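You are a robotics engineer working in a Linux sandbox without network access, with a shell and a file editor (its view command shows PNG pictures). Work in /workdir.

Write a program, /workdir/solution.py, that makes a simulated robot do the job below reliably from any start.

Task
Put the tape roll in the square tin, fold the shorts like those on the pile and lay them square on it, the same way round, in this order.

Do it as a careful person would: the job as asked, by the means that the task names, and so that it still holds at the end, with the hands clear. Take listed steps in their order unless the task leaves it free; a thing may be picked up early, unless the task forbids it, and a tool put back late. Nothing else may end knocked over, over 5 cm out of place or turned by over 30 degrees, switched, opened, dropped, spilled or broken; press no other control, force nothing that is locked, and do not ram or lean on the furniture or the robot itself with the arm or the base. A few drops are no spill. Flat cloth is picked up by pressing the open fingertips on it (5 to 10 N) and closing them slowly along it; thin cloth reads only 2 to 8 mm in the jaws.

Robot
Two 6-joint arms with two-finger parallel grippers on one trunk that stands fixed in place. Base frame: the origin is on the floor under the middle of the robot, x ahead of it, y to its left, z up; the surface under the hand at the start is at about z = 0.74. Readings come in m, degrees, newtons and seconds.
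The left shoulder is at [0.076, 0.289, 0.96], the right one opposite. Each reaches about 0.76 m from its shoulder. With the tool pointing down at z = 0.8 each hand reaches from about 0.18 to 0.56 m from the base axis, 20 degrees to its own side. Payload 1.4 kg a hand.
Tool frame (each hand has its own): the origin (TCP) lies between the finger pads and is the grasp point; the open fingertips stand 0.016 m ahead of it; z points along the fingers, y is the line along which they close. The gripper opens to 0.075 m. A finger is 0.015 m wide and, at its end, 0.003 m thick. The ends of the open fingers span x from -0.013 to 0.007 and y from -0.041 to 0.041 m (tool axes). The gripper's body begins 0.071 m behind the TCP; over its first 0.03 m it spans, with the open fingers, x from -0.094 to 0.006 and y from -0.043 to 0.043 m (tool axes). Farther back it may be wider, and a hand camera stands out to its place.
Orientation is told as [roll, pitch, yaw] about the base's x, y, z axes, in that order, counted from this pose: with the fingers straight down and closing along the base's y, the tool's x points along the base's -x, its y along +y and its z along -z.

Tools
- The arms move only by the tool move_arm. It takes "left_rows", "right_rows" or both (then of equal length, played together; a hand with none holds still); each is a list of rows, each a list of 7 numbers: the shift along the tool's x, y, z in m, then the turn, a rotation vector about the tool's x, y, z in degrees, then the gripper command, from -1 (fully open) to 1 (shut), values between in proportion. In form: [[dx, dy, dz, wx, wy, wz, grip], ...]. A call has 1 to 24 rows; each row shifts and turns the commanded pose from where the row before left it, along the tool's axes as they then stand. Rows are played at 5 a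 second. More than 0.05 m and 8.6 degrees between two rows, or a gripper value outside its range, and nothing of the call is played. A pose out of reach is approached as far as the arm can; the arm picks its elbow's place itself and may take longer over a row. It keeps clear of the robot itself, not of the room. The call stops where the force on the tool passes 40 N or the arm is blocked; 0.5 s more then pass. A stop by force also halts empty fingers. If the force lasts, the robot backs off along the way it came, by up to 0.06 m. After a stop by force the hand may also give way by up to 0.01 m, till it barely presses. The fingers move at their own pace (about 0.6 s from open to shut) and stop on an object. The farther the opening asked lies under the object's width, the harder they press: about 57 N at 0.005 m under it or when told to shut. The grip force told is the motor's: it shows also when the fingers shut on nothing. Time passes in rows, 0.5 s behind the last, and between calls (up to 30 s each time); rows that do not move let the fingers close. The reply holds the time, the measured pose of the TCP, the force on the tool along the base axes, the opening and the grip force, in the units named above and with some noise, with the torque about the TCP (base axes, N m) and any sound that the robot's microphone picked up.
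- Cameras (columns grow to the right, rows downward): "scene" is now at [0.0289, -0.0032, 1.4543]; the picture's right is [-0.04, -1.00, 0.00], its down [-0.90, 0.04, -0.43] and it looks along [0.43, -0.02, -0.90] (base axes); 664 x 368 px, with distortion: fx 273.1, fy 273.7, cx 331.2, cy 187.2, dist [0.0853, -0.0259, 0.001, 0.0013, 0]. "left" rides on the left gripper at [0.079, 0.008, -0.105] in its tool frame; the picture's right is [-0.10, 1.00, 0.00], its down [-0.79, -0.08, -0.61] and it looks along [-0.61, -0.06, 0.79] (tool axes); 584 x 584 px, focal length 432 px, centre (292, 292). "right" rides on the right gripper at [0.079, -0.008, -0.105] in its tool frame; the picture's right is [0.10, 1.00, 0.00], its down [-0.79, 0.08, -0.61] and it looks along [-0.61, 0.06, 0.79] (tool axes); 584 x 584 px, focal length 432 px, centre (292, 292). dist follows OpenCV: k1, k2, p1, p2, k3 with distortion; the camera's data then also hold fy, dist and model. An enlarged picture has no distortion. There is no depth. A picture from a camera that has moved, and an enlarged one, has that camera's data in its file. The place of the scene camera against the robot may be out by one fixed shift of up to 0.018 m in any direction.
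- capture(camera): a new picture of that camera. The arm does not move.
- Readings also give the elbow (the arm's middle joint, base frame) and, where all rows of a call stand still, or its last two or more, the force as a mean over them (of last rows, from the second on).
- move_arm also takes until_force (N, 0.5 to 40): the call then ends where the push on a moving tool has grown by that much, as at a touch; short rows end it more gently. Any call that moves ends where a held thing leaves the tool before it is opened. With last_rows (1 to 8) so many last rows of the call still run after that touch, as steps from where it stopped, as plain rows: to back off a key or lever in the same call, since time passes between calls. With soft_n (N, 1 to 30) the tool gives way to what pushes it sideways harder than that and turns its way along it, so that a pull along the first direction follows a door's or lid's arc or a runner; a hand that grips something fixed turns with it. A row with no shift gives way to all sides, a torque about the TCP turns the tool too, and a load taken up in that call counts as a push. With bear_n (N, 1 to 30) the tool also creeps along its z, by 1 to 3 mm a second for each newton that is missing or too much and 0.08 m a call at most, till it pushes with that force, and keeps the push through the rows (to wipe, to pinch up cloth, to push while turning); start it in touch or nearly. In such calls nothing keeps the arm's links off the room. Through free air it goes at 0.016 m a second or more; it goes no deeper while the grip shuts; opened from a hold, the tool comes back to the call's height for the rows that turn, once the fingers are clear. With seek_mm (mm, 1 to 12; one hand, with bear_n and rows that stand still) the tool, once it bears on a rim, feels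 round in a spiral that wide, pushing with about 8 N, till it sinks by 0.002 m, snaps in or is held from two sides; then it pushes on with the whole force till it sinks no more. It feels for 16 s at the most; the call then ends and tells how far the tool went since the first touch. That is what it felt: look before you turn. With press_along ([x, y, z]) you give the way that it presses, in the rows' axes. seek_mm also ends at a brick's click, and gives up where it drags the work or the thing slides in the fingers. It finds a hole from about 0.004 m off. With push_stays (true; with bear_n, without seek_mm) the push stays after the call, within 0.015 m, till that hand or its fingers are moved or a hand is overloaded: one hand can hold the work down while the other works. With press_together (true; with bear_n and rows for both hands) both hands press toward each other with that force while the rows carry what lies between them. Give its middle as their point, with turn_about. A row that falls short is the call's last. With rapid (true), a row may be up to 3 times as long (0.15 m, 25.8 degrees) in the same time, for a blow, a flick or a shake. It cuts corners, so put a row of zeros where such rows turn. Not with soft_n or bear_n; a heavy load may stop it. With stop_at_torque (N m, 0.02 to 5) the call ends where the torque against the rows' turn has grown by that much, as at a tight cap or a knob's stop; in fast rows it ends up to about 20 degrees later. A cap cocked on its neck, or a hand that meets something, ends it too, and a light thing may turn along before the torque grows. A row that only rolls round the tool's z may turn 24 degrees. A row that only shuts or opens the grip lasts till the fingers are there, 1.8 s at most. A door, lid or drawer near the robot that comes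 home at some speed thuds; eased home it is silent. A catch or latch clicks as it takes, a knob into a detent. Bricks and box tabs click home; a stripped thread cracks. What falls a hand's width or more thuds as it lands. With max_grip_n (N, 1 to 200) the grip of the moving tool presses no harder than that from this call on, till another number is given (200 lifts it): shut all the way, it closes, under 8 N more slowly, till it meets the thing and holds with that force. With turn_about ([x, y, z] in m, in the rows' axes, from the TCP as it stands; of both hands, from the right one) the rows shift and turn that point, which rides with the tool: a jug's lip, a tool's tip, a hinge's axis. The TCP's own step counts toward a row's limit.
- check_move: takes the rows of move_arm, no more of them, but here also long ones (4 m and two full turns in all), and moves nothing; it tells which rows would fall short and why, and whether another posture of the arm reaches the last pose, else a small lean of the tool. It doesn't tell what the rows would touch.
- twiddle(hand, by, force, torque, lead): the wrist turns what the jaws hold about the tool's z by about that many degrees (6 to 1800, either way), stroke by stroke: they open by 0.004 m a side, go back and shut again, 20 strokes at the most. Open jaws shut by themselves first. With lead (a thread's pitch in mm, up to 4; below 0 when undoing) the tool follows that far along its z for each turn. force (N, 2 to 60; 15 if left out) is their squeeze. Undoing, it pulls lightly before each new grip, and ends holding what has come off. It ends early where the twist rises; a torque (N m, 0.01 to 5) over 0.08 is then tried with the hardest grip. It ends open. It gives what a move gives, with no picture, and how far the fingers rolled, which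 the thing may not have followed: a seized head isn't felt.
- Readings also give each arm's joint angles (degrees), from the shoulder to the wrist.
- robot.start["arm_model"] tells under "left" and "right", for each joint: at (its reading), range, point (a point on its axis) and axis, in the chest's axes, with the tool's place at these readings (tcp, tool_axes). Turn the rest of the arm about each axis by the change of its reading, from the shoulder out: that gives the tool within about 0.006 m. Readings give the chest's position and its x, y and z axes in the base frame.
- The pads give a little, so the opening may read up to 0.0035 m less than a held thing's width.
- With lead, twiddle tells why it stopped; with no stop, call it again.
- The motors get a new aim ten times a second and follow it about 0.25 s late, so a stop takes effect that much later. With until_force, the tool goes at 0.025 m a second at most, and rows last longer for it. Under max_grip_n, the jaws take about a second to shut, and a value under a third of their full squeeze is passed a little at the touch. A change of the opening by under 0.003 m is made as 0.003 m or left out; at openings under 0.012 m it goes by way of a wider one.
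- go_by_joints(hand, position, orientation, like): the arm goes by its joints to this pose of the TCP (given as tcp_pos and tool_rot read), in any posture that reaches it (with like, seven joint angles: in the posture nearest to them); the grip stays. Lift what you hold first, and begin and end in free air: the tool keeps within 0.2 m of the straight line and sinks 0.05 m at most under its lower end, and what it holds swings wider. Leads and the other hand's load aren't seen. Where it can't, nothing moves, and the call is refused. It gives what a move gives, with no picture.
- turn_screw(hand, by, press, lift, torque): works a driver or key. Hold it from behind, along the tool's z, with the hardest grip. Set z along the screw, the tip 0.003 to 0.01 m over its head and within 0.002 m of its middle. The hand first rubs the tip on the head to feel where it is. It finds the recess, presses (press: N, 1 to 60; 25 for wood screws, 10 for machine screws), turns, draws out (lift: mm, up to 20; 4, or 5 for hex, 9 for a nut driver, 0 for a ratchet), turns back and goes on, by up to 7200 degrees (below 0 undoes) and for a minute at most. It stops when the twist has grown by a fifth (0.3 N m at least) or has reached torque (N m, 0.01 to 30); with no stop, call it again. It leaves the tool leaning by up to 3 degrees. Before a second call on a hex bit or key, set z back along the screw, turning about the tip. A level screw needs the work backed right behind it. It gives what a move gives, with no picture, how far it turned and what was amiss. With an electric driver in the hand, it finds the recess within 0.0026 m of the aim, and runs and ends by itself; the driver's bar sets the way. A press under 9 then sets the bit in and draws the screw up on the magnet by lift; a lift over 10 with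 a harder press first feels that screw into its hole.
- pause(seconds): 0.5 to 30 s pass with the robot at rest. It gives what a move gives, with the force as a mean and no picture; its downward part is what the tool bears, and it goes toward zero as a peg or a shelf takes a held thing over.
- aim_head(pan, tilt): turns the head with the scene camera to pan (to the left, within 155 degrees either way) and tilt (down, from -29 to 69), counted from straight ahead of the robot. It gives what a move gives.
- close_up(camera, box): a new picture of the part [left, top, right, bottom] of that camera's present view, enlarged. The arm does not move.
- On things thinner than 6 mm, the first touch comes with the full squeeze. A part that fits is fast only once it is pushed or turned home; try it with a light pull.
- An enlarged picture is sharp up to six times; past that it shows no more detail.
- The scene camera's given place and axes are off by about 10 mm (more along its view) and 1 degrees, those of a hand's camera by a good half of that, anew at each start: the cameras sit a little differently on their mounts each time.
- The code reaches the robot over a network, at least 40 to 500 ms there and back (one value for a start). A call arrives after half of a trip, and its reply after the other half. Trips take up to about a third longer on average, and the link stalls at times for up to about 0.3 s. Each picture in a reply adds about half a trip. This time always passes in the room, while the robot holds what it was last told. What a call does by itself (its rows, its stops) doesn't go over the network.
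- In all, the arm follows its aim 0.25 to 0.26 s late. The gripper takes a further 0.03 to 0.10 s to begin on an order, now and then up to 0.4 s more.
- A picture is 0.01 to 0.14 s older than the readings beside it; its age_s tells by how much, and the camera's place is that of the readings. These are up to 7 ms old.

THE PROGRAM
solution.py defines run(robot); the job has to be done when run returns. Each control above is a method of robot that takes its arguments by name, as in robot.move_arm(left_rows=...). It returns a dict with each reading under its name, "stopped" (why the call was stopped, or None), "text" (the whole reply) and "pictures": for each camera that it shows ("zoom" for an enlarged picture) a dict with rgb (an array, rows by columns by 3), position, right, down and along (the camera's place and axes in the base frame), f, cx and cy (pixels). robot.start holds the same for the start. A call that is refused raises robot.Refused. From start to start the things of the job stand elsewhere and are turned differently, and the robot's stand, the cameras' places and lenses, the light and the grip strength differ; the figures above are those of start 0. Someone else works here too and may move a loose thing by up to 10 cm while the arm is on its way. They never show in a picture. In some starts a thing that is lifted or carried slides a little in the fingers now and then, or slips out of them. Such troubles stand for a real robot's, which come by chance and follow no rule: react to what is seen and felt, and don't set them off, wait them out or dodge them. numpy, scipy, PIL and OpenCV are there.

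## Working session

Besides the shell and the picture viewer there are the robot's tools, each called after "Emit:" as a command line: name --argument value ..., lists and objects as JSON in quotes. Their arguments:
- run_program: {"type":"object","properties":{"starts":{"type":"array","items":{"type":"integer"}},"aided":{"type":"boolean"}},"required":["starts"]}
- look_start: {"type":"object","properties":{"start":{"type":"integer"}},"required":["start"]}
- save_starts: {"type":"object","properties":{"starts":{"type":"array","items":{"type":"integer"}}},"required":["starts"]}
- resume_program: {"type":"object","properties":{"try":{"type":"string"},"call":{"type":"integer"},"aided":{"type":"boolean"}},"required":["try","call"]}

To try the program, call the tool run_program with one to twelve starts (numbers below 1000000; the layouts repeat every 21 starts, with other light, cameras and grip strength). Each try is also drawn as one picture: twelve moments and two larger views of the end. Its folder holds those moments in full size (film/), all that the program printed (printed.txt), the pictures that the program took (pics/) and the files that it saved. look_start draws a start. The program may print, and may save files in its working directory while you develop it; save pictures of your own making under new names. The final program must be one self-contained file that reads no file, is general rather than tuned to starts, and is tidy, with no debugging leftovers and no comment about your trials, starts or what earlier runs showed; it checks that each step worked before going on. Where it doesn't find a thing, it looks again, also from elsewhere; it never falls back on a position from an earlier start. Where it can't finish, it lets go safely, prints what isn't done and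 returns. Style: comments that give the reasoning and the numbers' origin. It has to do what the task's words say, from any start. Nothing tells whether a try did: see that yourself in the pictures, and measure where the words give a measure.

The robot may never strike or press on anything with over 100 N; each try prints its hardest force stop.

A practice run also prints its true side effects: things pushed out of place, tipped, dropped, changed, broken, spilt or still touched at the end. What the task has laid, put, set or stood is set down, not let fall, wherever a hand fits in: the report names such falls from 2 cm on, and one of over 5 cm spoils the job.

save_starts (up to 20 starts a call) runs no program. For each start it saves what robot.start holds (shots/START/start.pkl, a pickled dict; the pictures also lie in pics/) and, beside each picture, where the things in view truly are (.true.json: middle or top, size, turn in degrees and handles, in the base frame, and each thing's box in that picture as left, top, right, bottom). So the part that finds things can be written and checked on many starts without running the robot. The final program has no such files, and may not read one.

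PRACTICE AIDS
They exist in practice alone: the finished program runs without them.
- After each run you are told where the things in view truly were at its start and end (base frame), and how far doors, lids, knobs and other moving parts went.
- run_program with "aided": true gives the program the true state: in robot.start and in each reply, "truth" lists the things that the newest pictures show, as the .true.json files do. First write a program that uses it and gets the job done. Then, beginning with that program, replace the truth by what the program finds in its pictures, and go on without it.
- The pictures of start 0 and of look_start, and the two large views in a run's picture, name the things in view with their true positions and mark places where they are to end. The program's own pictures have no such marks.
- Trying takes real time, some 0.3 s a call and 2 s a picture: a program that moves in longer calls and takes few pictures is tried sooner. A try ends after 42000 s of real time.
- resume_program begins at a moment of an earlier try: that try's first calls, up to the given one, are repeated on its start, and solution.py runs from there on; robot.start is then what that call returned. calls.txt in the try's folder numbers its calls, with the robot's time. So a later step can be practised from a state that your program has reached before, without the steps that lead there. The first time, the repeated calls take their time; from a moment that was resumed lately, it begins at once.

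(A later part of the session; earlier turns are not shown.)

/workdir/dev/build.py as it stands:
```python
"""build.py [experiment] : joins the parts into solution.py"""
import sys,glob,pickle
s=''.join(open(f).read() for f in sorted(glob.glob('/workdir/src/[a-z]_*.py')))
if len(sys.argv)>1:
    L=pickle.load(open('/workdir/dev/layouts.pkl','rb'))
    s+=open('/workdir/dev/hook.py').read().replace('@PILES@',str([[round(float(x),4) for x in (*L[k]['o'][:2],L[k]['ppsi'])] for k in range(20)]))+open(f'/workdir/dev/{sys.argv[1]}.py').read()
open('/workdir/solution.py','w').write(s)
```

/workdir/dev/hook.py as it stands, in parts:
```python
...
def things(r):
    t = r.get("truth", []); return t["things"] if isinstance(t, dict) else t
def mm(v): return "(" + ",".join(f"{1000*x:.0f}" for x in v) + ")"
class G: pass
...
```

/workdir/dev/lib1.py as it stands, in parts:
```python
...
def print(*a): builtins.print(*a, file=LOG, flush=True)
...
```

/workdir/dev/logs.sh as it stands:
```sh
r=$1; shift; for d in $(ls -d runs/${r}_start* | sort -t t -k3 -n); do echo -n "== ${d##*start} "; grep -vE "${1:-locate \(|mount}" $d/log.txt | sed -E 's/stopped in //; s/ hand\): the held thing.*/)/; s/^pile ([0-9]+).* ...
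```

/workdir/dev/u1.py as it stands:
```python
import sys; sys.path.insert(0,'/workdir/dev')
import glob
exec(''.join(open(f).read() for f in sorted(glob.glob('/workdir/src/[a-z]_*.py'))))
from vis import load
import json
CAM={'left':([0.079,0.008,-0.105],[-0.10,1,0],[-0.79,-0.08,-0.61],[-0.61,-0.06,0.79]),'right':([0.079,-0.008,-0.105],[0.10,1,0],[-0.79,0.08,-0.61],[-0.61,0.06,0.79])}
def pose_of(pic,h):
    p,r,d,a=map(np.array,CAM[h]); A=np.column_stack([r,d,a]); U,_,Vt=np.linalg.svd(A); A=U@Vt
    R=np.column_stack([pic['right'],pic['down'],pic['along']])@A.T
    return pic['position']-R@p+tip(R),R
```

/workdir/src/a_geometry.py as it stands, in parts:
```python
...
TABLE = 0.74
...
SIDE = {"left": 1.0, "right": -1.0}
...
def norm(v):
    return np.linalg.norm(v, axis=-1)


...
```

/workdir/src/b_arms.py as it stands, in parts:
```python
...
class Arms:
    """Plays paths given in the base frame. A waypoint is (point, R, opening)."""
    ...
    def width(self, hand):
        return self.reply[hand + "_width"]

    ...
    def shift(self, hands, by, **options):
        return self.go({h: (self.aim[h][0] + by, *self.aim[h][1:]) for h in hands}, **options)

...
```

Emit:
run_program --starts '[147,148,153,154,156,159,160,161,162,163,164,166]' --aided true

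```text
start 147: the program ran to its end; ended at 151 s after 100 calls; force stops 0; side effects: none; picture: runs/023_start147/film.png
truly, at the start (base frame, m): tape roll middle [0.384, -0.188, 0.749], turned -75.0 degrees; tin top [0.383, -0.368, 0.744], turned -93.0 degrees; blue work shorts middle [0.534, 0.186, 0.743], its own corners (two of the hem, then the upper outer ends) [[0.312, 0.514, 0.747], [0.281, -0.119, 0.746], [0.765, -0.025, 0.747], [0.784, 0.368, 0.751]], the middle of its top edge [0.776, 0.174, 0.742], 100% lying open; square tin middle [0.383, -0.368, 0.755], turned -93.0 degrees; folded work shorts middle [0.675, -0.322, 0.764], turned -88.0 degrees; folded work shorts middle [0.669, -0.332, 0.748], turned -90.0 degrees
truly, at the end (base frame, m): tape roll middle [0.383, -0.367, 0.753], turned -138.0 degrees; tin top [0.383, -0.368, 0.744], turned -93.0 degrees; blue work shorts middle [0.656, -0.299, 0.782], its own corners (two of the hem, then the upper outer ends) [[0.722, -0.464, 0.774], [0.783, -0.452, 0.753], [0.803, -0.341, 0.779], [0.785, -0.334, 0.796]], the middle of its top edge [0.775, -0.151, 0.788], 32% lying open; square tin middle [0.383, -0.368, 0.755], turned -93.0 degrees

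start 148: the program ran to its end; ended at 183 s after 115 calls; force stops 0; side effects: none; picture: runs/023_start148/film.png
truly, at the start (base frame, m): tape roll middle [0.308, -0.116, 0.749], turned 5.0 degrees; tin top [0.36, -0.309, 0.744], turned -92.0 degrees; blue work shorts middle [0.507, 0.245, 0.743], its own corners (two of the hem, then the upper outer ends) [[0.283, 0.572, 0.747], [0.255, -0.061, 0.746], [0.74, 0.036, 0.747], [0.756, 0.429, 0.751]], the middle of its top edge [0.749, 0.234, 0.742], 100% lying open; square tin middle [0.36, -0.309, 0.755], turned -92.0 degrees; folded work shorts middle [0.621, -0.23, 0.764], turned -90.0 degrees; folded work shorts middle [0.614, -0.242, 0.748], turned -93.0 degrees
truly, at the end (base frame, m): tape roll middle [0.361, -0.31, 0.753], turned -6.0 degrees; tin top [0.36, -0.309, 0.744], turned -92.0 degrees; blue work shorts middle [0.619, -0.173, 0.788], its own corners (two of the hem, then the upper outer ends) [[0.709, -0.353, 0.778], [0.584, -0.229, 0.774], [0.677, -0.213, 0.773], [0.715, -0.281, 0.792]], the middle of its top edge [0.738, -0.097, 0.803], 30% lying open; square tin middle [0.36, -0.309, 0.755], turned -92.0 degrees
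Not done: fold the shorts across and lay them square on the pile. Reason: the shorts stand out past the pile by 3 cm

start 153: the program ran to its end; ended at 150 s after 94 calls; force stops 0; side effects: none; picture: runs/023_start153/film.png
truly, at the start (base frame, m): tape roll middle [0.341, -0.273, 0.749], turned 86.0 degrees; tin top [0.435, -0.395, 0.744], turned -88.0 degrees; blue work shorts middle [0.534, 0.17, 0.743], its own corners (two of the hem, then the upper outer ends) [[0.283, 0.477, 0.747], [0.31, -0.157, 0.746], [0.784, -0.018, 0.747], [0.767, 0.375, 0.751]], the middle of its top edge [0.776, 0.18, 0.742], 100% lying open; square tin middle [0.435, -0.395, 0.755], turned -88.0 degrees; folded work shorts middle [0.683, -0.323, 0.764], turned -74.0 degrees; folded work shorts middle [0.68, -0.328, 0.748], turned -77.0 degrees
truly, at the end (base frame, m): tape roll middle [0.44, -0.395, 0.753], turned 85.0 degrees; tin top [0.435, -0.395, 0.744], turned -88.0 degrees; blue work shorts middle [0.656, -0.303, 0.782], its own corners (two of the hem, then the upper outer ends) [[0.691, -0.401, 0.773], [0.76, -0.432, 0.774], [0.843, -0.308, 0.77], [0.82, -0.301, 0.794]], the middle of its top edge [0.778, -0.136, 0.8], 31% lying open; square tin middle [0.435, -0.395, 0.755], turned -88.0 degrees

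start 154: the program ran to its end; ended at 134 s after 90 calls; force stops 0; side effects: none; picture: runs/023_start154/film.png
truly, at the start (base frame, m): tape roll middle [0.437, -0.116, 0.749], turned -74.0 degrees; blue work shorts middle [0.512, 0.333, 0.743], its own corners (two of the hem, then the upper outer ends) [[0.22, 0.602, 0.747], [0.334, -0.022, 0.746], [0.785, 0.181, 0.747], [0.713, 0.568, 0.751]], the middle of its top edge [0.749, 0.376, 0.742], 100% lying open; square tin middle [0.491, -0.24, 0.755], turned -80.0 degrees; folded work shorts middle [0.726, -0.134, 0.764], turned -79.0 degrees
truly, at the end (base frame, m): tape roll middle [0.491, -0.246, 0.753], turned -79.0 degrees; tin top [0.491, -0.24, 0.744], turned -80.0 degrees; blue work shorts middle [0.7, -0.107, 0.781], its own corners (two of the hem, then the upper outer ends) [[0.792, -0.277, 0.773], [0.806, -0.267, 0.781], [0.869, -0.115, 0.775], [0.846, -0.125, 0.787]], the middle of its top edge [0.809, 0.06, 0.793], 32% lying open

start 156: the program ran to its end; ended at 171 s after 99 calls; force stops 0; side effects: none; picture: runs/023_start156/film.png
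truly, at the start (base frame, m): tape roll middle [0.24, -0.218, 0.749], turned -35.0 degrees; tin top [0.25, -0.324, 0.744], turned -4.0 degrees; blue work shorts middle [0.425, 0.165, 0.743], its own corners (two of the hem, then the upper outer ends) [[0.2, 0.491, 0.747], [0.174, -0.143, 0.746], [0.658, -0.043, 0.747], [0.673, 0.349, 0.751]], the middle of its top edge [0.666, 0.155, 0.742], 100% lying open; square tin middle [0.25, -0.324, 0.755], turned -4.0 degrees; folded work shorts middle [0.508, -0.341, 0.764], turned -79.0 degrees; folded work shorts middle [0.504, -0.346, 0.748], turned -81.0 degrees
truly, at the end (base frame, m): tape roll middle [0.251, -0.327, 0.753], turned -82.0 degrees; tin top [0.25, -0.324, 0.744], turned -4.0 degrees; blue work shorts middle [0.489, -0.324, 0.781], its own corners (two of the hem, then the upper outer ends) [[0.601, -0.468, 0.774], [0.62, -0.438, 0.775], [0.65, -0.351, 0.774], [0.635, -0.366, 0.783]], the middle of its top edge [0.61, -0.179, 0.797], 31% lying open; square tin middle [0.25, -0.324, 0.755], turned -4.0 degrees

start 159: the program ran to its end; ended at 151 s after 97 calls; force stops 0; side effects: none; picture: runs/023_start159/film.png
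truly, at the start (base frame, m): tape roll middle [0.346, -0.155, 0.749], turned 104.0 degrees; tin top [0.469, -0.322, 0.744], turned -85.0 degrees; blue work shorts middle [0.543, 0.247, 0.743], its own corners (two of the hem, then the upper outer ends) [[0.278, 0.542, 0.747], [0.334, -0.09, 0.746], [0.801, 0.07, 0.747], [0.766, 0.462, 0.751]], the middle of its top edge [0.784, 0.268, 0.742], 100% lying open; square tin middle [0.469, -0.322, 0.755], turned -85.0 degrees
truly, at the end (base frame, m): tape roll middle [0.47, -0.319, 0.753], turned 38.0 degrees; tin top [0.469, -0.322, 0.744], turned -85.0 degrees; blue work shorts middle [0.707, -0.199, 0.784], its own corners (two of the hem, then the upper outer ends) [[0.733, -0.354, 0.773], [0.756, -0.373, 0.774], [0.833, -0.295, 0.776], [0.826, -0.284, 0.794]], the middle of its top edge [0.877, -0.11, 0.784], 29% lying open

start 160: the program ran to its end; ended at 171 s after 103 calls; force stops 0; side effects: none; picture: runs/023_start160/film.png
truly, at the start (base frame, m): tape roll middle [0.353, -0.149, 0.749], turned -175.0 degrees; tin top [0.352, -0.365, 0.744], turned -85.0 degrees; blue work shorts middle [0.431, 0.203, 0.743], its own corners (two of the hem, then the upper outer ends) [[0.169, 0.501, 0.747], [0.219, -0.132, 0.746], [0.688, 0.024, 0.747], [0.656, 0.416, 0.751]], the middle of its top edge [0.672, 0.222, 0.742], 100% lying open; square tin middle [0.352, -0.365, 0.755], turned -85.0 degrees; folded work shorts middle [0.61, -0.281, 0.764], turned -69.0 degrees; folded work shorts middle [0.605, -0.285, 0.748], turned -72.0 degrees
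truly, at the end (base frame, m): tape roll middle [0.352, -0.372, 0.753], turned 147.0 degrees; tin top [0.354, -0.366, 0.744], turned -86.0 degrees; blue work shorts middle [0.582, -0.274, 0.782], its own corners (two of the hem, then the upper outer ends) [[0.725, -0.385, 0.771], [0.734, -0.375, 0.785], [0.734, -0.267, 0.775], [0.713, -0.301, 0.788]], the middle of its top edge [0.658, -0.119, 0.803], 30% lying open; square tin middle [0.354, -0.366, 0.755], turned -86.0 degrees

start 161: the program ran to its end; ended at 182 s after 103 calls; force stops 0; side effects: none; picture: runs/023_start161/film.png
truly, at the start (base frame, m): tape roll middle [0.359, -0.195, 0.749], turned -102.0 degrees; tin top [0.397, -0.326, 0.744], turned -90.0 degrees; blue work shorts middle [0.52, 0.234, 0.743], its own corners (two of the hem, then the upper outer ends) [[0.282, 0.551, 0.747], [0.282, -0.083, 0.746], [0.762, 0.035, 0.747], [0.761, 0.428, 0.751]], the middle of its top edge [0.762, 0.234, 0.742], 100% lying open; square tin middle [0.397, -0.326, 0.755], turned -90.0 degrees
truly, at the end (base frame, m): tape roll middle [0.397, -0.326, 0.753], turned -111.0 degrees; tin top [0.397, -0.326, 0.744], turned -90.0 degrees; blue work shorts middle [0.611, -0.245, 0.782], its own corners (two of the hem, then the upper outer ends) [[0.7, -0.395, 0.774], [0.721, -0.394, 0.777], [0.783, -0.232, 0.776], [0.761, -0.263, 0.781]], the middle of its top edge [0.715, -0.078, 0.8], 33% lying open

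start 162: the program ran to its end; ended at 156 s after 98 calls; force stops 0; side effects: none; picture: runs/023_start162/film.png
truly, at the start (base frame, m): tape roll middle [0.337, -0.26, 0.749], turned 36.0 degrees; tin top [0.278, -0.398, 0.744], turned -103.0 degrees; blue work shorts middle [0.525, 0.119, 0.743], its own corners (two of the hem, then the upper outer ends) [[0.366, 0.482, 0.747], [0.221, -0.136, 0.746], [0.715, -0.129, 0.747], [0.804, 0.253, 0.751]], the middle of its top edge [0.761, 0.064, 0.742], 100% lying open; square tin middle [0.278, -0.398, 0.755], turned -103.0 degrees; folded work shorts middle [0.564, -0.389, 0.764], turned -85.0 degrees; folded work shorts middle [0.557, -0.39, 0.748], turned -88.0 degrees
truly, at the end (base frame, m): tape roll middle [0.275, -0.396, 0.753], turned -28.0 degrees; tin top [0.278, -0.398, 0.744], turned -103.0 degrees; blue work shorts middle [0.545, -0.387, 0.782], its own corners (two of the hem, then the upper outer ends) [[0.632, -0.54, 0.772], [0.663, -0.548, 0.774], [0.684, -0.452, 0.778], [0.676, -0.425, 0.793]], the middle of its top edge [0.671, -0.254, 0.779], 30% lying open; square tin middle [0.278, -0.398, 0.755], turned -103.0 degrees

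start 163: the program ran to its end; ended at 168 s after 108 calls; force stops 0; side effects: none; picture: runs/023_start163/film.png
truly, at the start (base frame, m): tape roll middle [0.304, -0.264, 0.749], turned 5.0 degrees; tin top [0.284, -0.401, 0.744], turned -94.0 degrees; blue work shorts middle [0.449, 0.148, 0.743], its own corners (two of the hem, then the upper outer ends) [[0.236, 0.483, 0.747], [0.188, -0.15, 0.746], [0.675, -0.068, 0.747], [0.704, 0.324, 0.751]], the middle of its top edge [0.69, 0.13, 0.742], 100% lying open; square tin middle [0.284, -0.401, 0.755], turned -94.0 degrees; folded work shorts middle [0.541, -0.319, 0.764], turned -93.0 degrees; folded work shorts middle [0.532, -0.333, 0.748], turned -96.0 degrees
truly, at the end (base frame, m): tape roll middle [0.282, -0.403, 0.753], turned 1.0 degrees; tin top [0.284, -0.401, 0.744], turned -94.0 degrees; blue work shorts middle [0.523, -0.295, 0.781], its own corners (two of the hem, then the upper outer ends) [[0.587, -0.467, 0.774], [0.608, -0.447, 0.779], [0.687, -0.351, 0.774], [0.657, -0.376, 0.781]], the middle of its top edge [0.681, -0.185, 0.798], 32% lying open; square tin middle [0.284, -0.401, 0.755], turned -94.0 degrees

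start 164: the program ran to its end; ended at 170 s after 103 calls; force stops 0; side effects: none; picture: runs/023_start164/film.png
truly, at the start (base frame, m): tape roll middle [0.328, -0.203, 0.749], turned -157.0 degrees; tin top [0.268, -0.323, 0.744], turned -99.0 degrees; blue work shorts middle [0.478, 0.21, 0.743], its own corners (two of the hem, then the upper outer ends) [[0.293, 0.561, 0.747], [0.193, -0.065, 0.746], [0.685, -0.024, 0.747], [0.747, 0.365, 0.751]], the middle of its top edge [0.717, 0.172, 0.742], 100% lying open; square tin middle [0.268, -0.323, 0.755], turned -99.0 degrees; folded work shorts middle [0.573, -0.285, 0.764], turned -89.0 degrees; folded work shorts middle [0.569, -0.292, 0.748], turned -92.0 degrees
truly, at the end (base frame, m): tape roll middle [0.277, -0.327, 0.753], turned -173.0 degrees; tin top [0.268, -0.323, 0.744], turned -99.0 degrees; blue work shorts middle [0.549, -0.275, 0.781], its own corners (two of the hem, then the upper outer ends) [[0.64, -0.425, 0.774], [0.662, -0.417, 0.784], [0.687, -0.348, 0.775], [0.666, -0.357, 0.788]], the middle of its top edge [0.696, -0.168, 0.793], 30% lying open; square tin middle [0.268, -0.323, 0.755], turned -99.0 degrees; front end shield middle [0.28, -0.882, 0.754], turned -99.0 degrees

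start 166: the program ran to its end; ended at 154 s after 104 calls; force stops 0; side effects: none; picture: runs/023_start166/film.png
truly, at the start (base frame, m): tape roll middle [0.459, -0.12, 0.749], turned 123.0 degrees; tin top [0.455, -0.255, 0.744], turned -85.0 degrees; blue work shorts middle [0.532, 0.313, 0.743], its own corners (two of the hem, then the upper outer ends) [[0.268, 0.609, 0.747], [0.321, -0.023, 0.746], [0.789, 0.135, 0.747], [0.756, 0.527, 0.751]], the middle of its top edge [0.773, 0.333, 0.742], 100% lying open; square tin middle [0.455, -0.255, 0.755], turned -85.0 degrees
truly, at the end (base frame, m): tape roll middle [0.457, -0.262, 0.753], turned 100.0 degrees; tin top [0.455, -0.255, 0.744], turned -85.0 degrees; blue work shorts middle [0.758, -0.091, 0.781], its own corners (two of the hem, then the upper outer ends) [[0.789, -0.244, 0.774], [0.819, -0.258, 0.775], [0.94, -0.136, 0.771], [0.92, -0.127, 0.793]], the middle of its top edge [0.906, 0.053, 0.787], 32% lying open
```

```bash
cd /workdir && bash dev/logs.sh 023 "locate \(|mount|pick|place|stop|withdraw [0-9]+$"; python dev/piles.py 023 -1 4 0.0013
```

```text
== 147 L0| sight l(-16,-14,-5)(0,1,-1)| sight l(-12,3,-1)(0,0,-1)| pinch l w=2.3 d=(-5,-5,5)
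folded HL(2.2,-30.8,2.7) HR(0.4,-31.8,0.2) WR(47.6,-18.9,0.7) WL(47.9,-16.6,1.4) N(47.4,0.6,0.7) top 0.768 0.52 w (746,749)| sight l(-25,6,13)(-0,-2,-2) r(-18,-12,-13)(0,4,-0)| sight l(-8,6,-5)(-2,0,-1) r(-11,-10,-7)(-1,1,-2)| pinch l w=7.6 d=(0,-4,4) r w=7.3 d=(-5,4,-2)| lifted (73,69)
landed (83,-25) (69,43)| covers True
mid HL(17.8,-28.6,3.3) HR(25.7,-27.1,0.2) WR(28.6,-16.5,3.6) WL(26.8,-15.5,5.8) N(26.7,2.5,4.8) top 0.824 0.3 w (69,43)| re (4,1,-0)|at l (49,-32,27)| re (0,-1,-1)|at r (46,-229,34)| re (-0,5,3)|at l (26,-33,29)| re (0,-1,-0)|at r (29,-234,24)
end HL(17.0,-29.2,3.4) HR(23.1,-28.3,1.3) WR(25.7,-17.3,3.9) WL(23.9,-16.5,5.6) N(23.7,1.8,4.8) top 0.802 0.32 w (749,749)|
== 148 L1| sight l(-17,-5,-2)(1,1,1)| sight l(-13,11,4)(1,1,0)| pinch l w=3.7 d=(2,-8,-1)
folded HL(-0.8,-32.2,1.7) HR(0.2,-31.9,0.1) WR(48.0,-19.3,0.6) WL(45.6,-18.3,1.4) N(46.5,-1.8,3.9) top 0.788 0.51 w (750,747)| sight l(-10,5,-6)(0,0,-1) r(-13,-21,10)(-0,-1,1)| sight l(-6,16,4)(-2,3,-0) r(-7,5,6)(2,-2,-0)| pinch l w=4.7 d=(3,-3,-3) r w=3.4 d=(-5,4,-6)| pinch l w=4.7 d=(-5,-2,-5) r w=3.4 d=(-8,3,-11)| pinch l w=4.7 d=(-1,-2,-6) r w=3.4 d=(-6,3,-11)| pinch r w=8.7 d=(-7,3,-12)| lifted (43,87)
landed (154,-61) (43,34)| covers True
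mid HL(23.6,-28.0,2.4) HR(9.4,-14.9,3.4) WR(18.6,-13.6,3.4) WL(24.6,-20.8,4.6) N(27.8,-2.6,6.5) top 0.824 0.29 w (43,34)| re (-0,2,2)|at l (47,-28,30)| re (1,-5,0)|at r (44,-227,33)| re (-3,2,3)|at l (26,-28,25)| re (-0,-4,-0)|at r (27,-226,23)
end HL(21.7,-27.5,3.8) HR(9.3,-15.0,3.4) WR(18.6,-13.5,3.3) WL(22.4,-20.3,5.2) N(24.8,-1.9,6.3) top 0.823 0.3 w (750,750)| withdraw 183 the shorts stand out past the pile by 3 cm|
== 153 L6| sight l(10,8,-7)(1,1,1)| sight l(4,7,-4)(0,1,1)| pinch l w=4.1 d=(3,-10,6)
folded HL(0.8,-31.8,1.8) HR(0.1,-31.8,0.2) WR(48.0,-19.6,0.5) WL(47.5,-18.1,1.4) N(47.6,-0.2,1.6) top 0.77 0.5 w (751,744)| sight l(18,12,-25)(5,2,2) r(17,-23,-6)(-2,-0,-1)| sight l(3,25,-6)(-1,4,2) r(12,-6,-3)(2,0,3)| pinch l w=9.6 d=(0,-7,3) r w=8.1 d=(-1,1,2)| lifted (81,78)
landed (132,-31) (59,56)| covers True
mid HL(13.6,-21.5,3.3) HR(20.2,-26.1,3.4) WR(31.5,-15.6,0.2) WL(30.6,-14.4,3.7) N(30.5,2.1,5.0) top 0.823 0.3 w (52,56)| re (-4,6,3)|at l (48,-22,36)| re None|at r (53,-209,31)| re (-2,-0,-2)|at l (30,-43,30)| re (-3,0,0)|at r (27,-219,23)
end HL(11.8,-22.6,3.3) HR(17.6,-27.4,3.4) WR(28.9,-17.7,3.0) WL(26.9,-16.4,5.4) N(27.3,0.6,6.0) top 0.816 0.31 w (751,747)|
== 154 L7| sight l(4,-6,-5)(1,-0,-3)| sight l(2,20,4)(2,-0,-2)| pinch l w=2.7 d=(2,-7,-1)
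folded HL(0.3,-32.6,1.8) HR(0.3,-31.8,0.2) WR(47.8,-19.2,0.6) WL(45.9,-16.7,1.4) N(46.5,-1.1,3.5) top 0.79 0.5 w (750,747)| sight l(-5,4,1)(2,-1,-1) r(3,-5,3)(-3,-6,2)| sight l(7,18,-2)(0,-1,-3) r(8,7,-1)(1,-2,0)| pinch l w=8.5 d=(0,-6,0) r w=7.0 d=(3,5,-2)| lifted (85,70)
landed (165,-62) (65,67)| covers True
mid HL(19.7,-29.4,2.7) HR(21.6,-28.8,3.6) WR(30.0,-15.0,0.6) WL(28.5,-15.6,3.8) N(28.5,3.1,4.4) top 0.824 0.3 w (65,67)| re (3,7,1)|at l (54,-24,30)| re (3,-0,-0)|at r (54,-222,28)| re (0,5,-1)|at l (26,-29,22)| re (-1,-3,0)|at r (23,-228,24)
end HL(16.6,-29.9,3.3) HR(18.1,-29.2,4.1) WR(27.2,-15.5,3.5) WL(24.8,-16.0,4.7) N(24.7,2.8,5.3) top 0.806 0.32 w (747,750)|
== 156 L9| sight l(1,-26,-0)(-1,-0,-4)| sight l(6,-0,-2)(-1,-2,-2)| pinch l w=0.0 d=(1,6,2)| pinch l w=6.3 d=(3,8,3)
folded HL(0.1,-32.9,1.6) HR(0.1,-31.8,0.2) WR(48.0,-19.4,0.4) WL(46.7,-19.6,1.0) N(47.3,-1.4,2.5) top 0.771 0.51 w (750,750)| sight l(-6,-16,8)(-1,-2,-1) r(-5,-36,-1)(-2,-0,-4)| sight l(9,-8,-3)(1,-2,-3) r(8,-5,5)(-1,-0,-1)| pinch l w=6.7 d=(0,-8,3) r w=6.5 d=(-1,2,-6)| lifted (63,42)
landed (155,-81) (61,42)| covers True
mid HL(22.3,-28.7,1.8) HR(25.0,-26.7,2.4) WR(29.7,-18.8,1.3) WL(28.4,-20.1,3.6) N(30.6,-1.7,4.7) top 0.819 0.3 w (53,42)| re (9,6,-0)|at l (56,-30,31)| re (-2,1,-0)|at r (46,-216,31)| re (6,6,2)|at l (26,-38,39)| re (-2,-0,1)|at r (30,-226,30)
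end HL(20.1,-29.4,3.4) HR(22.5,-26.8,3.5) WR(27.1,-18.8,3.4) WL(25.4,-20.0,4.3) N(26.5,-1.2,5.7) top 0.804 0.31 w (748,750)|
== 159 L12| sight l(2,-20,-2)(-0,0,-2)| sight l(6,-26,3)(-1,-1,-2)| pinch l w=3.5 d=(2,2,-0)
folded HL(1.2,-30.7,1.5) HR(0.1,-31.8,0.2) WR(48.0,-19.7,0.5) WL(47.4,-17.7,1.6) N(47.6,-0.1,1.3) top 0.77 0.51 w (749,749)| sight l(-2,-23,10)(1,-0,-1) r(-12,-23,-1)(2,-1,0)| sight l(3,-7,-4)(-0,1,-1) r(11,-20,-2)(4,1,-1)| pinch l w=6.4 d=(-0,-5,2) r w=6.7 d=(-13,4,-0)| lifted (64,67)
landed (84,-52) (54,58)| covers True
mid HL(16.0,-27.3,3.3) HR(18.7,-28.5,3.4) WR(24.3,-18.9,3.7) WL(24.1,-17.4,5.3) N(23.8,-0.0,3.5) top 0.842 0.25 w (54,58)| re (4,2,-0)|at l (55,-26,47)| re (-1,-0,0)|at r (48,-243,42)| re (0,4,1)|at l (32,-28,30)| re (-2,1,-0)|at r (33,-245,31)
end HL(16.0,-27.3,3.3) HR(18.7,-28.5,3.4) WR(24.1,-19.0,3.6) WL(23.1,-18.1,5.4) N(23.5,0.0,4.4) top 0.809 0.29 w (749,749)|
== 160 L13| sight l(-5,-22,-3)(-1,1,4)| sight l(-2,11,-4)(-0,1,4)| pinch l w=6.5 d=(3,2,6)
folded HL(-0.6,-33.7,1.6) HR(0.2,-31.9,0.1) WR(47.8,-19.3,0.6) WL(44.8,-16.8,1.4) N(46.3,-3.0,4.5) top 0.798 0.5 w (749,749)| sight l(-9,-3,-1)(-2,0,2) r(3,-35,25)(-0,-5,-2)| sight l(2,7,-1)(-2,2,2) r(15,32,11)(2,-5,0)| pinch l w=6.7 d=(9,-3,1) r w=5.8 d=(5,11,-6)| pinch r w=4.8 d=(-3,11,-8)| pinch r w=4.8 d=(-4,12,-8)| lifted (46,48)
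landed (158,-66) (43,46)| covers True
mid HL(21.9,-28.8,1.8) HR(23.6,-28.4,3.5) WR(28.0,-18.4,3.0) WL(24.8,-20.7,4.9) N(26.7,-2.5,6.9) top 0.822 0.29 w (43,46)| re (1,3,1)|at l (46,-33,22)| re None|at r (45,-201,27)| re (-0,5,4)|at l (29,-37,32)| re (-2,-4,0)|at r (28,-212,24)
end HL(20.4,-28.7,3.1) HR(21.6,-28.0,4.5) WR(25.4,-17.9,3.5) WL(22.2,-20.4,4.8) N(23.5,-1.4,6.3) top 0.805 0.3 w (746,749)|
== 161 L14| sight l(-1,-34,-2)(-2,-0,-1)| sight l(6,12,1)(1,-0,-1)| pinch l w=2.2 d=(-4,-5,0)
folded HL(0.2,-32.0,2.4) HR(0.4,-31.8,0.2) WR(48.0,-19.2,0.4) WL(46.9,-19.6,1.2) N(47.4,-1.1,2.4) top 0.77 0.51 w (749,750)| sight l(-1,-20,6)(-2,-2,-1) r(14,-42,-8)(-1,1,-4)| sight l(18,7,3)(-1,-1,-2) r(9,-14,0)(-2,0,-2)| pinch l w=3.5 d=(8,-4,-4) r w=7.7 d=(-2,2,-4)| pinch l w=3.4 d=(-2,-3,-6)| pinch l w=4.6 d=(-3,-3,-8)| lifted (46,75)
landed (164,-84) (43,53)| covers True
mid HL(19.8,-29.2,3.4) HR(22.1,-29.6,3.6) WR(30.8,-14.7,0.7) WL(28.7,-17.5,3.6) N(28.2,1.5,5.6) top 0.825 0.32 w (42,53)| re (4,3,-3)|at l (51,-31,26)| re (-1,-1,-0)|at r (45,-222,33)| re (3,5,-1)|at l (28,-34,26)| re (-2,1,-1)|at r (26,-224,24)
end HL(17.2,-29.3,3.4) HR(19.2,-29.6,3.7) WR(28.3,-14.8,3.6) WL(25.6,-17.4,4.1) N(24.4,1.6,6.0) top 0.81 0.33 w (750,749)|
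== 162 L15| sight l(-10,-5,-5)(1,1,-0)| sight l(-11,-15,3)(-1,0,-0)| pinch l w=5.1 d=(0,-1,-1)
folded HL(1.6,-31.3,1.4) HR(0.2,-31.8,0.2) WR(47.9,-19.4,0.6) WL(47.9,-16.7,1.4) N(47.6,0.3,0.7) top 0.768 0.51 w (750,750)| sight l(-15,3,-10)(2,0,-0) r(-16,-22,-7)(-0,1,-3)| sight l(-10,7,-2)(-2,1,1) r(-4,-7,-8)(1,0,-1)| pinch l w=7.5 d=(-5,-2,0) r w=7.7 d=(-3,8,-1)| lifted (74,74)
landed (122,-47) (68,64)| covers True
mid HL(21.0,-28.9,1.4) HR(24.4,-29.9,0.6) WR(27.9,-21.0,3.4) WL(27.3,-18.3,5.2) N(28.2,-1.3,4.0) top 0.817 0.3 w (65,64)| re (1,4,1)|at l (46,-26,25)| re (-0,0,1)|at r (45,-236,31)| re (-0,1,-1)|at l (29,-36,23)| re (1,2,-1)|at r (31,-241,24)
end HL(18.6,-30.2,3.2) HR(21.7,-31.3,3.4) WR(24.5,-21.9,3.8) WL(23.9,-19.1,5.3) N(24.8,-2.0,3.9) top 0.804 0.3 w (750,750)|
== 163 L16| locate None| sight l(8,-25,-1)(-1,-0,3)| sight l(24,8,-1)(0,-0,3)| pinch l w=6.0 d=(0,-7,2)
folded HL(0.0,-31.5,2.2) HR(0.2,-31.8,0.2) WR(48.0,-19.7,0.4) WL(46.6,-19.8,1.2) N(47.3,-1.6,2.7) top 0.773 0.51 w (746,745)| sight l(17,-17,2)(-4,1,1) r(19,-36,-10)(-1,2,-3)| sight l(17,3,5)(-4,1,1) r(26,-12,-5)(-1,-0,-3)| pinch l w=8.2 d=(-1,-4,-4) r w=4.4 d=(-4,4,-1)| pinch r w=7.0 d=(-2,5,-2)| lifted (82,61)
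landed (184,-82) (66,43)| covers True
mid HL(20.8,-29.9,2.7) HR(23.0,-28.5,3.6) WR(30.1,-18.3,1.1) WL(27.8,-21.1,3.6) N(29.6,-2.0,5.5) top 0.83 0.31 w (66,43)| re (0,1,2)|at l (46,-37,30)| re (-1,-1,-1)|at r (43,-220,36)| re (-2,-1,0)|at l (28,-39,22)| re (-3,-3,2)|at r (27,-223,31)
end HL(18.7,-29.7,3.4) HR(20.6,-27.6,3.9) WR(28.0,-17.6,3.4) WL(25.1,-20.3,4.1) N(26.5,-1.1,5.8) top 0.802 0.32 w (750,748)|
== 164 L17| sight l(17,7,-6)(1,-0,-2)| sight l(18,-5,1)(0,-0,-3)| pinch l w=2.6 d=(-3,-8,1)
folded HL(0.1,-32.6,1.8) HR(0.3,-31.9,0.1) WR(48.0,-19.3,0.6) WL(46.0,-16.5,1.4) N(46.7,-1.3,3.5) top 0.792 0.5 w (746,749)| sight l(17,1,-14)(4,1,-1) r(5,-17,-13)(3,3,-2)| sight l(13,14,-2)(2,2,-3) r(7,-0,-0)(1,3,-7)| pinch l w=8.6 d=(0,-5,1) r w=4.3 d=(3,2,-2)| pinch r w=4.3 d=(-3,3,-6)| pinch r w=6.6 d=(2,5,-8)| lifted (86,63)
landed (184,-64) (73,63)| covers True
mid HL(21.7,-28.7,2.0) HR(24.3,-28.5,2.7) WR(27.1,-21.7,2.9) WL(24.9,-22.6,4.7) N(28.5,-3.8,5.3) top 0.832 0.29 w (73,63)| re (1,5,3)|at l (48,-32,35)| re (-0,-1,-1)|at r (43,-232,35)| re (-4,2,-0)|at l (26,-34,23)| re (-0,-1,0)|at r (29,-232,29)
end HL(19.5,-29.1,3.4) HR(21.7,-28.4,4.4) WR(24.4,-21.5,3.5) WL(22.2,-22.4,4.8) N(25.6,-3.6,5.3) top 0.802 0.3 w (749,749)|
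== 166 L19| sight l(15,2,-2)(0,-1,2)| sight l(2,59,5)(4,-1,2)| pinch l w=2.2 d=(-0,-7,-1)
folded HL(0.5,-31.4,1.9) HR(0.1,-31.8,0.2) WR(47.9,-19.7,0.4) WL(47.2,-18.6,1.3) N(47.6,-0.6,2.0) top 0.772 0.51 w (749,749)| sight l(27,19,21)(-2,-4,3) r(43,1,10)(-3,-2,-2)| sight l(14,44,-3)(1,-1,2) r(27,16,-0)(0,-3,3)| pinch l w=5.4 d=(1,-6,-1) r w=8.3 d=(-9,5,-6)| lifted (51,83)
landed (152,-47) (48,67)| covers True
mid HL(12.9,-28.9,3.3) HR(16.1,-31.8,3.3) WR(29.4,-21.7,0.5) WL(29.0,-20.4,3.9) N(30.0,-3.0,3.5) top 0.826 0.3 w (48,67)| re (2,2,1)|at l (49,-38,27)| re (-4,-1,-1)|at r (42,-225,28)| re (1,-1,0)|at l (27,-37,24)| re (-4,-0,-2)|at r (28,-221,23)
end HL(13.1,-28.3,3.4) HR(16.0,-29.9,3.5) WR(28.8,-18.4,3.1) WL(26.9,-17.4,5.3) N(26.5,0.6,4.7) top 0.801 0.32 w (746,749)|
```

View /workdir/m0.png

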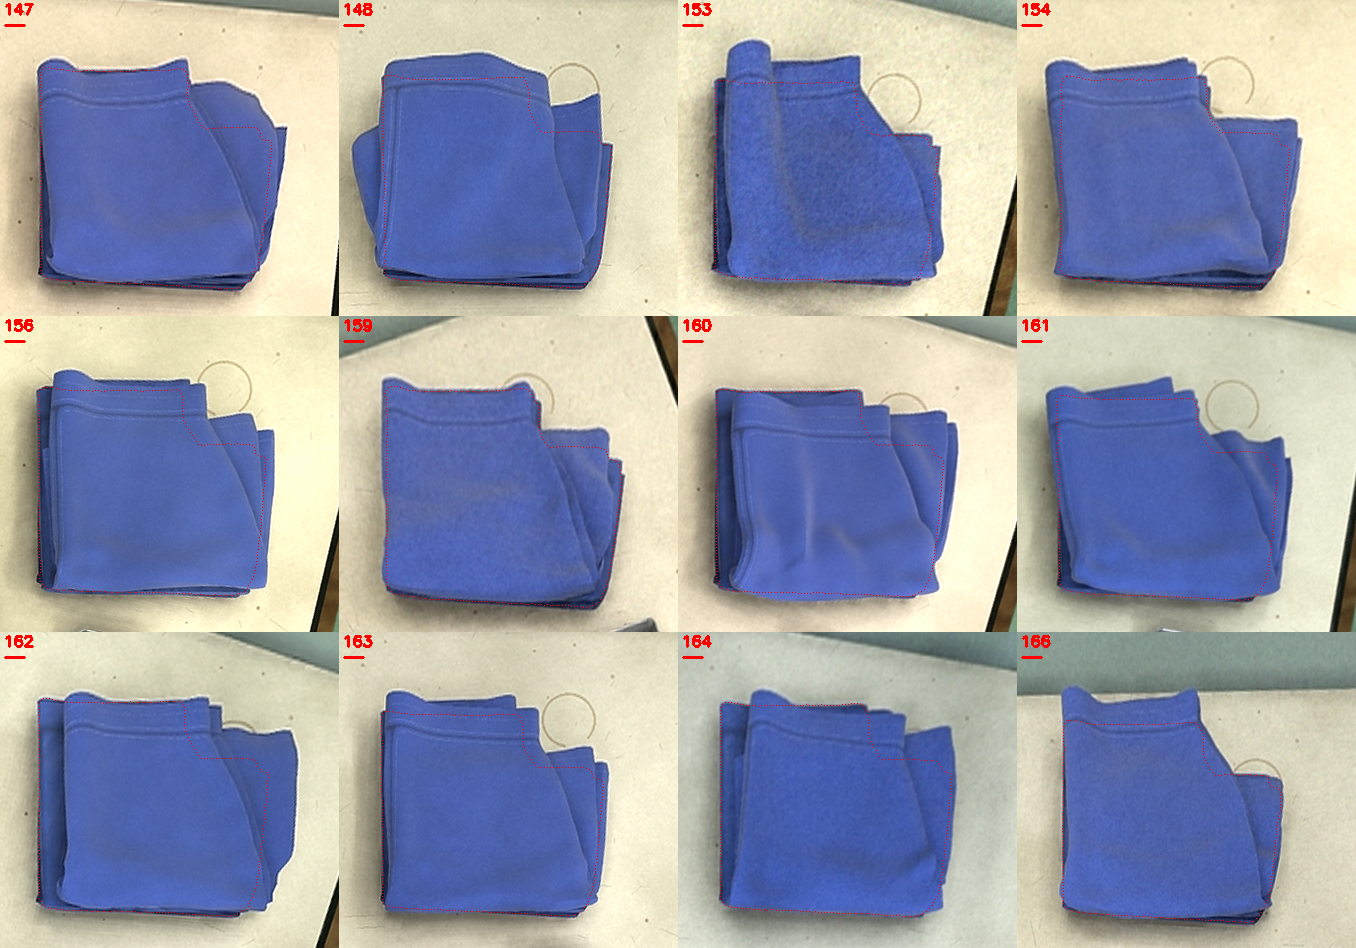

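```bash
cd /workdir && cat dev/pin.py dev/gap.py | cut -c1-260; grep -h "pinch\|lifted" runs/018_*/log.txt runs/019*/log.txt runs/021*/log.txt | sed -E 's/ r=\[[^]]*\] F=\[[^]]*\]//g' | cut -c1-170 | head -70
```

```text
import re,glob,sys
rows=[]
for run in sys.argv[1:]:
  for d in sorted(glob.glob(f'runs/{run}_start*')):
    n={'l':0,'r':0}; seen=False
    for l in open(d+'/log.txt'):
        if ' r w=' in l: seen=True
        if 'pinch' in l and seen:
            for h,w,dd,r,F in re.findall(r'([lr]) w=([\d.]+) d=\((.*?)\) r=\[(.*?)\] F=\[(.*?)\]',l):
                n[h]+=1; F=[int(x) for x in F.split()]; rows.append((h,n[h],int(dd.split(',')[0]),d.split('start')[1],float(w),F[2],F[4],F[0]))
last=None
for r in sorted(rows):
    if r[:2]!=last: print('\n',*r[:2],end=': '); last=r[:2]
    print(f"[{r[3]} d{r[2]} w{r[4]} F{r[5]} T{r[6]} fx{r[7]}]",end=' ')
exec(open('/workdir/dev/u1.py').read())
rows=[]
for h in SIDE:
  ims=[]
  for d in sorted(glob.glob(f'runs/{sys.argv[1]}_start*'),key=lambda d:int(d.split('start')[1])):
    pic=load(sorted(glob.glob(d+f'/pics/*{h}.png'))[int(sys.argv[2])]); p,R=pose_of(pic,h)
    m=[l for l in open(d+'/log.txt') if 'mount' in l][0]; m=np.array(eval(eval(m.split('mount')[1])[h[0]]))/1000; pic=moved(pic,R@m)
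    Y,Zz=np.meshgrid(np.arange(-0.015,0.015,0.00025),np.arange(0.03,-0.04,-0.00025))
    W=p-tip(R)+np.stack([0*Y+0.007,Y,Zz],-1)@R.T
    im=cv2.remap(pic['rgb'],np.float32(project(pic,W)),None,cv2.INTER_LINEAR); im=np.uint8(255*(im/255)**0.6)
    for k in range(5): cv2.line(im,(0,56+40*k),(8,56+40*k),(255,0,0),1)
    cv2.putText(im,d[-3:]+h[0],(3,14),0,0.5,(255,0,0),1); ims.append(im)
  rows.append(np.hstack(ims))
cv2.imwrite('m0.png',np.vstack(rows)[...,::-1])
  pinch l w=8.0 d=(-2,-8,1)
  pinch l w=8.3 d=(-2,-2,2) r w=9.0 d=(-2,1,-2)
  pinch l w=6.2 d=(5,7,3)
  pinch l w=8.6 d=(-3,-3,-1) r w=4.3 d=(5,2,2)
  pinch l w=2.4 d=(-1,-9,3)
  pinch l w=2.4 d=(-0,-13,2)
  pinch l w=2.4 d=(-2,-16,2)
  pinch l w=6.5 d=(1,-10,2)
  pinch l w=3.4 d=(-1,-1,-4) r w=4.4 d=(-4,-0,0)
  pinch l w=0.0 d=(1,8,3)
  pinch l w=1.9 d=(4,7,3)
  pinch l w=2.5 d=(0,6,2)
  pinch l w=1.2 d=(2,10,-0)
  pinch l w=0.0 d=(2,10,-1)
  pinch l w=8.7 d=(2,12,-0)
  pinch l w=4.0 d=(15,-7,3) r w=3.7 d=(4,3,2)
  pinch l w=2.3 d=(4,-3,2)
  pinch l w=2.5 d=(0,-11,1)
  pinch l w=2.5 d=(0,-10,1)
  pinch l w=5.7 d=(1,10,3)
  pinch l w=7.4 d=(4,-2,1) r w=7.6 d=(2,5,-1)
  pinch l w=2.2 d=(-4,-2,-0)
  pinch l w=8.4 d=(5,-4,4) r w=6.5 d=(-11,1,-0)
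  pinch l w=3.9 d=(-1,-10,1)
  pinch l w=7.8 d=(5,-4,2) r w=8.0 d=(0,3,-3)
  pinch l w=2.5 d=(0,-9,3)
  pinch l w=4.5 d=(-20,-1,-1) r w=8.0 d=(-1,2,-3)
  pinch l w=8.8 d=(-18,-2,-1)
  pinch l w=3.6 d=(0,-9,2)
  pinch l w=3.4 d=(-16,-0,-3) r w=7.5 d=(2,3,1)
  pinch l w=4.5 d=(-14,-1,-3)
  pinch l w=6.7 d=(-12,-1,-3)
  pinch l w=7.2 d=(2,7,3)
  pinch l w=7.6 d=(3,-3,-1) r w=7.6 d=(4,4,-1)
  pinch l w=3.2 d=(1,-10,2)
  pinch l w=5.2 d=(-0,-4,-1) r w=5.8 d=(0,1,-1)
  pinch l w=7.8 d=(1,-2,-2)
  pinch l w=2.4 d=(-2,-1,2)
  pinch l w=8.7 d=(-3,-4,3) r w=3.6 d=(18,9,8)
  pinch r w=4.9 d=(13,4,3)
  pinch r w=2.0 d=(15,4,0)
  pinch l w=2.4 d=(-0,-9,1)
  pinch l w=8.4 d=(3,-3,1) r w=7.6 d=(-2,6,-2)
  lifted (84,76)
  pinch l w=4.6 d=(-3,-10,3)
  pinch l w=7.9 d=(1,-2,1) r w=8.5 d=(-3,4,1)
  lifted (70,81)
  pinch l w=2.2 d=(-2,-5,9)
  pinch l w=7.7 d=(9,-6,0) r w=6.7 d=(-0,3,-3)
  lifted (34,43)
  pinch l w=4.5 d=(-1,-8,1)
  pinch l w=8.6 d=(-2,-4,-1) r w=8.3 d=(-4,4,1)
  lifted (54,74)
  pinch l w=3.1 d=(2,1,7)
  pinch l w=8.2 d=(-3,-4,-0) r w=8.6 d=(-2,3,-1)
  lifted (70,70)
  pinch l w=2.5 d=(5,2,6)
  pinch l w=8.3 d=(-6,-7,-2) r w=8.0 d=(0,5,-1)
  lifted (70,70)
  pinch l w=8.0 d=(3,6,1)
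  pinch l w=7.2 d=(6,-5,2) r w=7.2 d=(3,5,2)
  lifted (70,68)
  pinch l w=6.9 d=(2,-5,1)
  pinch l w=4.9 d=(4,-2,-1) r w=6.2 d=(-2,1,0)
  pinch l w=5.7 d=(3,-1,-1)
  lifted (57,55)
  pinch l w=7.3 d=(0,10,2)
  pinch l w=2.1 d=(-2,1,2)
  pinch l w=8.8 d=(5,-3,3) r w=5.9 d=(14,6,10)
  lifted (77,21)
```

```bash
cd /workdir && for s in 148 161 163 164; do echo $s; ls runs/023_start$s/pics | tail -16 | grep png | tr '\n' ' '; awk '{printf "%s:%s:%s ",$1,$2,substr($4,1,3)}' runs/023_start$s/calls.txt | tr ' ' '\n' | tail -n +58 | head -32 | tr '\n' ' '; echo; grep -A3 "r(" runs/023_start$s/log.txt | grep stop | cut -c1-30 | tr '\n' ' '; echo; done
```

```text
148
122_scene.png 123_zoom.png 124_left.png 125_right.png 127_left.png 128_right.png 134_zoom.png 135_scene.png 58:85.7:cap 59:85.9:clo 60:86.0:cap 61:89.7:mov 62:90.8:mov 63:90.9:cap 64:92.1:cap 65:93.9:mov 66:95.0:mov 67:95.1:cap 68:97.1:mov 69:98.8:mov 70:100.0:mov 71:100.1:cap 72:101.2:cap 73:102.9:mov 74:104.0:mov 75:104.2:cap 76:106.2:mov 77:107.4:mov 78:109.0:mov 79:111.4:mov 80:113.5:mov 81:115.6:mov 82:122.6:mov 83:123.7:mov 84:126.9:mov 85:136.7:mov 86:137.9:mov 87:141.1:mov 88:145.4:mov 89:146.6:mov 
    stop 113.5 stopped in row      stop 115.6 stopped in row  
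161
113_scene.png 114_zoom.png 115_left.png 116_right.png 118_left.png 119_right.png 125_zoom.png 126_scene.png 58:92.2:mov 59:93.6:mov 60:93.8:cap 61:95.0:cap 62:97.1:mov 63:99.4:mov 64:100.7:mov 65:100.9:cap 66:102.1:cap 67:104.0:mov 68:105.3:mov 69:105.5:cap 70:106.7:cap 71:109.1:mov 72:110.4:mov 73:112.1:mov 74:114.7:mov 75:118.2:mov 76:125.1:mov 77:127.0:mov 78:129.5:mov 79:138.0:mov 80:139.6:mov 81:142.9:mov 82:151.8:mov 83:153.4:mov 84:154.7:mov 85:160.3:mov 86:161.5:pau 87:163.3:mov 88:164.5:mov 89:165.8:mov 
    stop 118.2 stopped in row  
163
118_scene.png 119_zoom.png 120_left.png 121_right.png 123_left.png 124_right.png 130_zoom.png 131_scene.png 58:89.1:cap 59:89.4:clo 60:89.5:cap 61:93.5:mov 62:94.7:mov 63:94.8:cap 64:95.9:cap 65:97.8:mov 66:99.0:mov 67:99.1:cap 68:100.2:cap 69:102.1:mov 70:104.4:mov 71:105.6:mov 72:105.7:cap 73:106.8:cap 74:108.8:mov 75:110.0:mov 76:110.0:cap 77:111.0:cap 78:113.2:mov 79:114.4:mov 80:116.0:mov 81:118.4:mov 82:120.0:mov 83:122.1:mov 84:129.1:mov 85:130.6:mov 86:133.8:mov 87:141.6:mov 88:142.6:mov 89:143.8:mov 
    stop 120.0 stopped in row      stop 122.1 stopped in row  
164
111_scene.png 112_zoom.png 113_left.png 114_right.png 116_left.png 117_right.png 123_zoom.png 124_scene.png 58:89.6:cap 59:91.8:mov 60:93.0:mov 61:93.1:cap 62:94.2:cap 63:96.2:mov 64:98.5:mov 65:99.7:mov 66:99.9:cap 67:100.9:cap 68:102.8:mov 69:104.0:mov 70:104.1:cap 71:106.1:mov 72:107.4:mov 73:109.0:mov 74:111.5:mov 75:115.7:mov 76:117.0:mov 77:119.5:mov 78:123.7:mov 79:125.0:mov 80:128.2:mov 81:130.1:mov 82:138.1:mov 83:139.3:mov 84:140.6:mov 85:146.1:mov 86:147.2:pau 87:148.8:mov 88:149.8:mov 89:151.0:mov 
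    stop 130.1 stopped in row  
```

```bash
cd /workdir && cat > dev/e7.py <<'EOF'
def state(tag, a, pics=False):
    r = G.robot.close_up(camera="scene", box=[150, 50, 450, 270])
    t = [t for t in things(r) if t["name"] == "blue work shorts"][0]; C = np.array(t["own_corners"])
    print(tag, "w", mm([a.width(h) * 10 for h in SIDE]), "top", round(100 * norm(C[0] - C[3]), 1), "low", round(100 * norm(C[1] - C[2]), 1), "z", mm(C[:, 2] - TABLE))
    if pics:
        for h in SIDE: G.robot.capture(camera=h)
def run(robot):
    G.robot = robot; a = Arms(robot)
    state("pinched", a, True)
    a.shift(SIDE, 0.05 * Z, step=0.02, cloth=True); state("5", a, True)
    a.shift(SIDE, 0.10 * Z, step=0.02, cloth=True); state("15", a)
EOF
python dev/build.py e7
```

```text
(no output)
```

Emit:
resume_program --try "023_start148" --call 83 --aided true

```text
start 148: the program ran to its end; ended at 128 s after 10 calls; force stops 0; side effects: ws shorts is still touched; picture: runs/024_start148/film.png
truly, at the start (base frame, m): tape roll middle [0.308, -0.116, 0.749], turned 5.0 degrees; tin top [0.36, -0.309, 0.744], turned -92.0 degrees; blue work shorts middle [0.507, 0.245, 0.743], its own corners (two of the hem, then the upper outer ends) [[0.283, 0.572, 0.747], [0.255, -0.061, 0.746], [0.74, 0.036, 0.747], [0.756, 0.429, 0.751]], the middle of its top edge [0.749, 0.234, 0.742], 100% lying open; square tin middle [0.36, -0.309, 0.755], turned -92.0 degrees; folded work shorts middle [0.621, -0.23, 0.764], turned -90.0 degrees; folded work shorts middle [0.614, -0.242, 0.748], turned -93.0 degrees
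truly, at the end (base frame, m): tape roll middle [0.361, -0.31, 0.753], turned -6.0 degrees; tin top [0.36, -0.309, 0.744], turned -92.0 degrees; blue work shorts middle [0.48, 0.112, 0.789], its own corners (two of the hem, then the upper outer ends) [[0.307, -0.036, 0.76], [0.303, -0.039, 0.742], [0.669, 0.066, 0.745], [0.625, 0.046, 0.749]], the middle of its top edge [0.657, 0.227, 0.763], 34% lying open; folded work shorts middle [0.621, -0.23, 0.764], turned -90.0 degrees; folded work shorts middle [0.614, -0.242, 0.748], turned -93.0 degrees; square tin middle [0.36, -0.309, 0.755], turned -92.0 degrees
pinched w (47,34) top 43.6 low 48.1 z (23,2,6,12)
5 w (43,34) top 42.5 low 47.6 z (22,2,6,11)
15 w (43,34) top 32.9 low 38.1 z (20,2,5,9)
```

Emit:
resume_program --try "023_start164" --call 76 --aided true

```text
start 164: the program ran to its end; ended at 123 s after 10 calls; force stops 0; side effects: ws shorts is still touched; picture: runs/025_start164/film.png
truly, at the start (base frame, m): tape roll middle [0.328, -0.203, 0.749], turned -157.0 degrees; tin top [0.268, -0.323, 0.744], turned -99.0 degrees; blue work shorts middle [0.478, 0.21, 0.743], its own corners (two of the hem, then the upper outer ends) [[0.293, 0.561, 0.747], [0.193, -0.065, 0.746], [0.685, -0.024, 0.747], [0.747, 0.365, 0.751]], the middle of its top edge [0.717, 0.172, 0.742], 100% lying open; square tin middle [0.268, -0.323, 0.755], turned -99.0 degrees; folded work shorts middle [0.573, -0.285, 0.764], turned -89.0 degrees; folded work shorts middle [0.569, -0.292, 0.748], turned -92.0 degrees
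truly, at the end (base frame, m): tape roll middle [0.277, -0.327, 0.753], turned -173.0 degrees; tin top [0.268, -0.323, 0.744], turned -99.0 degrees; blue work shorts middle [0.439, 0.077, 0.801], its own corners (two of the hem, then the upper outer ends) [[0.274, -0.057, 0.756], [0.267, -0.05, 0.742], [0.591, -0.007, 0.745], [0.575, 0.018, 0.752]], the middle of its top edge [0.615, 0.183, 0.758], 29% lying open; folded work shorts middle [0.573, -0.285, 0.764], turned -89.0 degrees; folded work shorts middle [0.569, -0.292, 0.748], turned -92.0 degrees; square tin middle [0.268, -0.323, 0.755], turned -99.0 degrees
pinched w (86,43) top 43.8 low 46.2 z (24,4,6,13)
5 w (86,43) top 42.7 low 45.0 z (19,4,6,13)
15 w (86,43) top 31.0 low 32.7 z (16,2,5,12)
```

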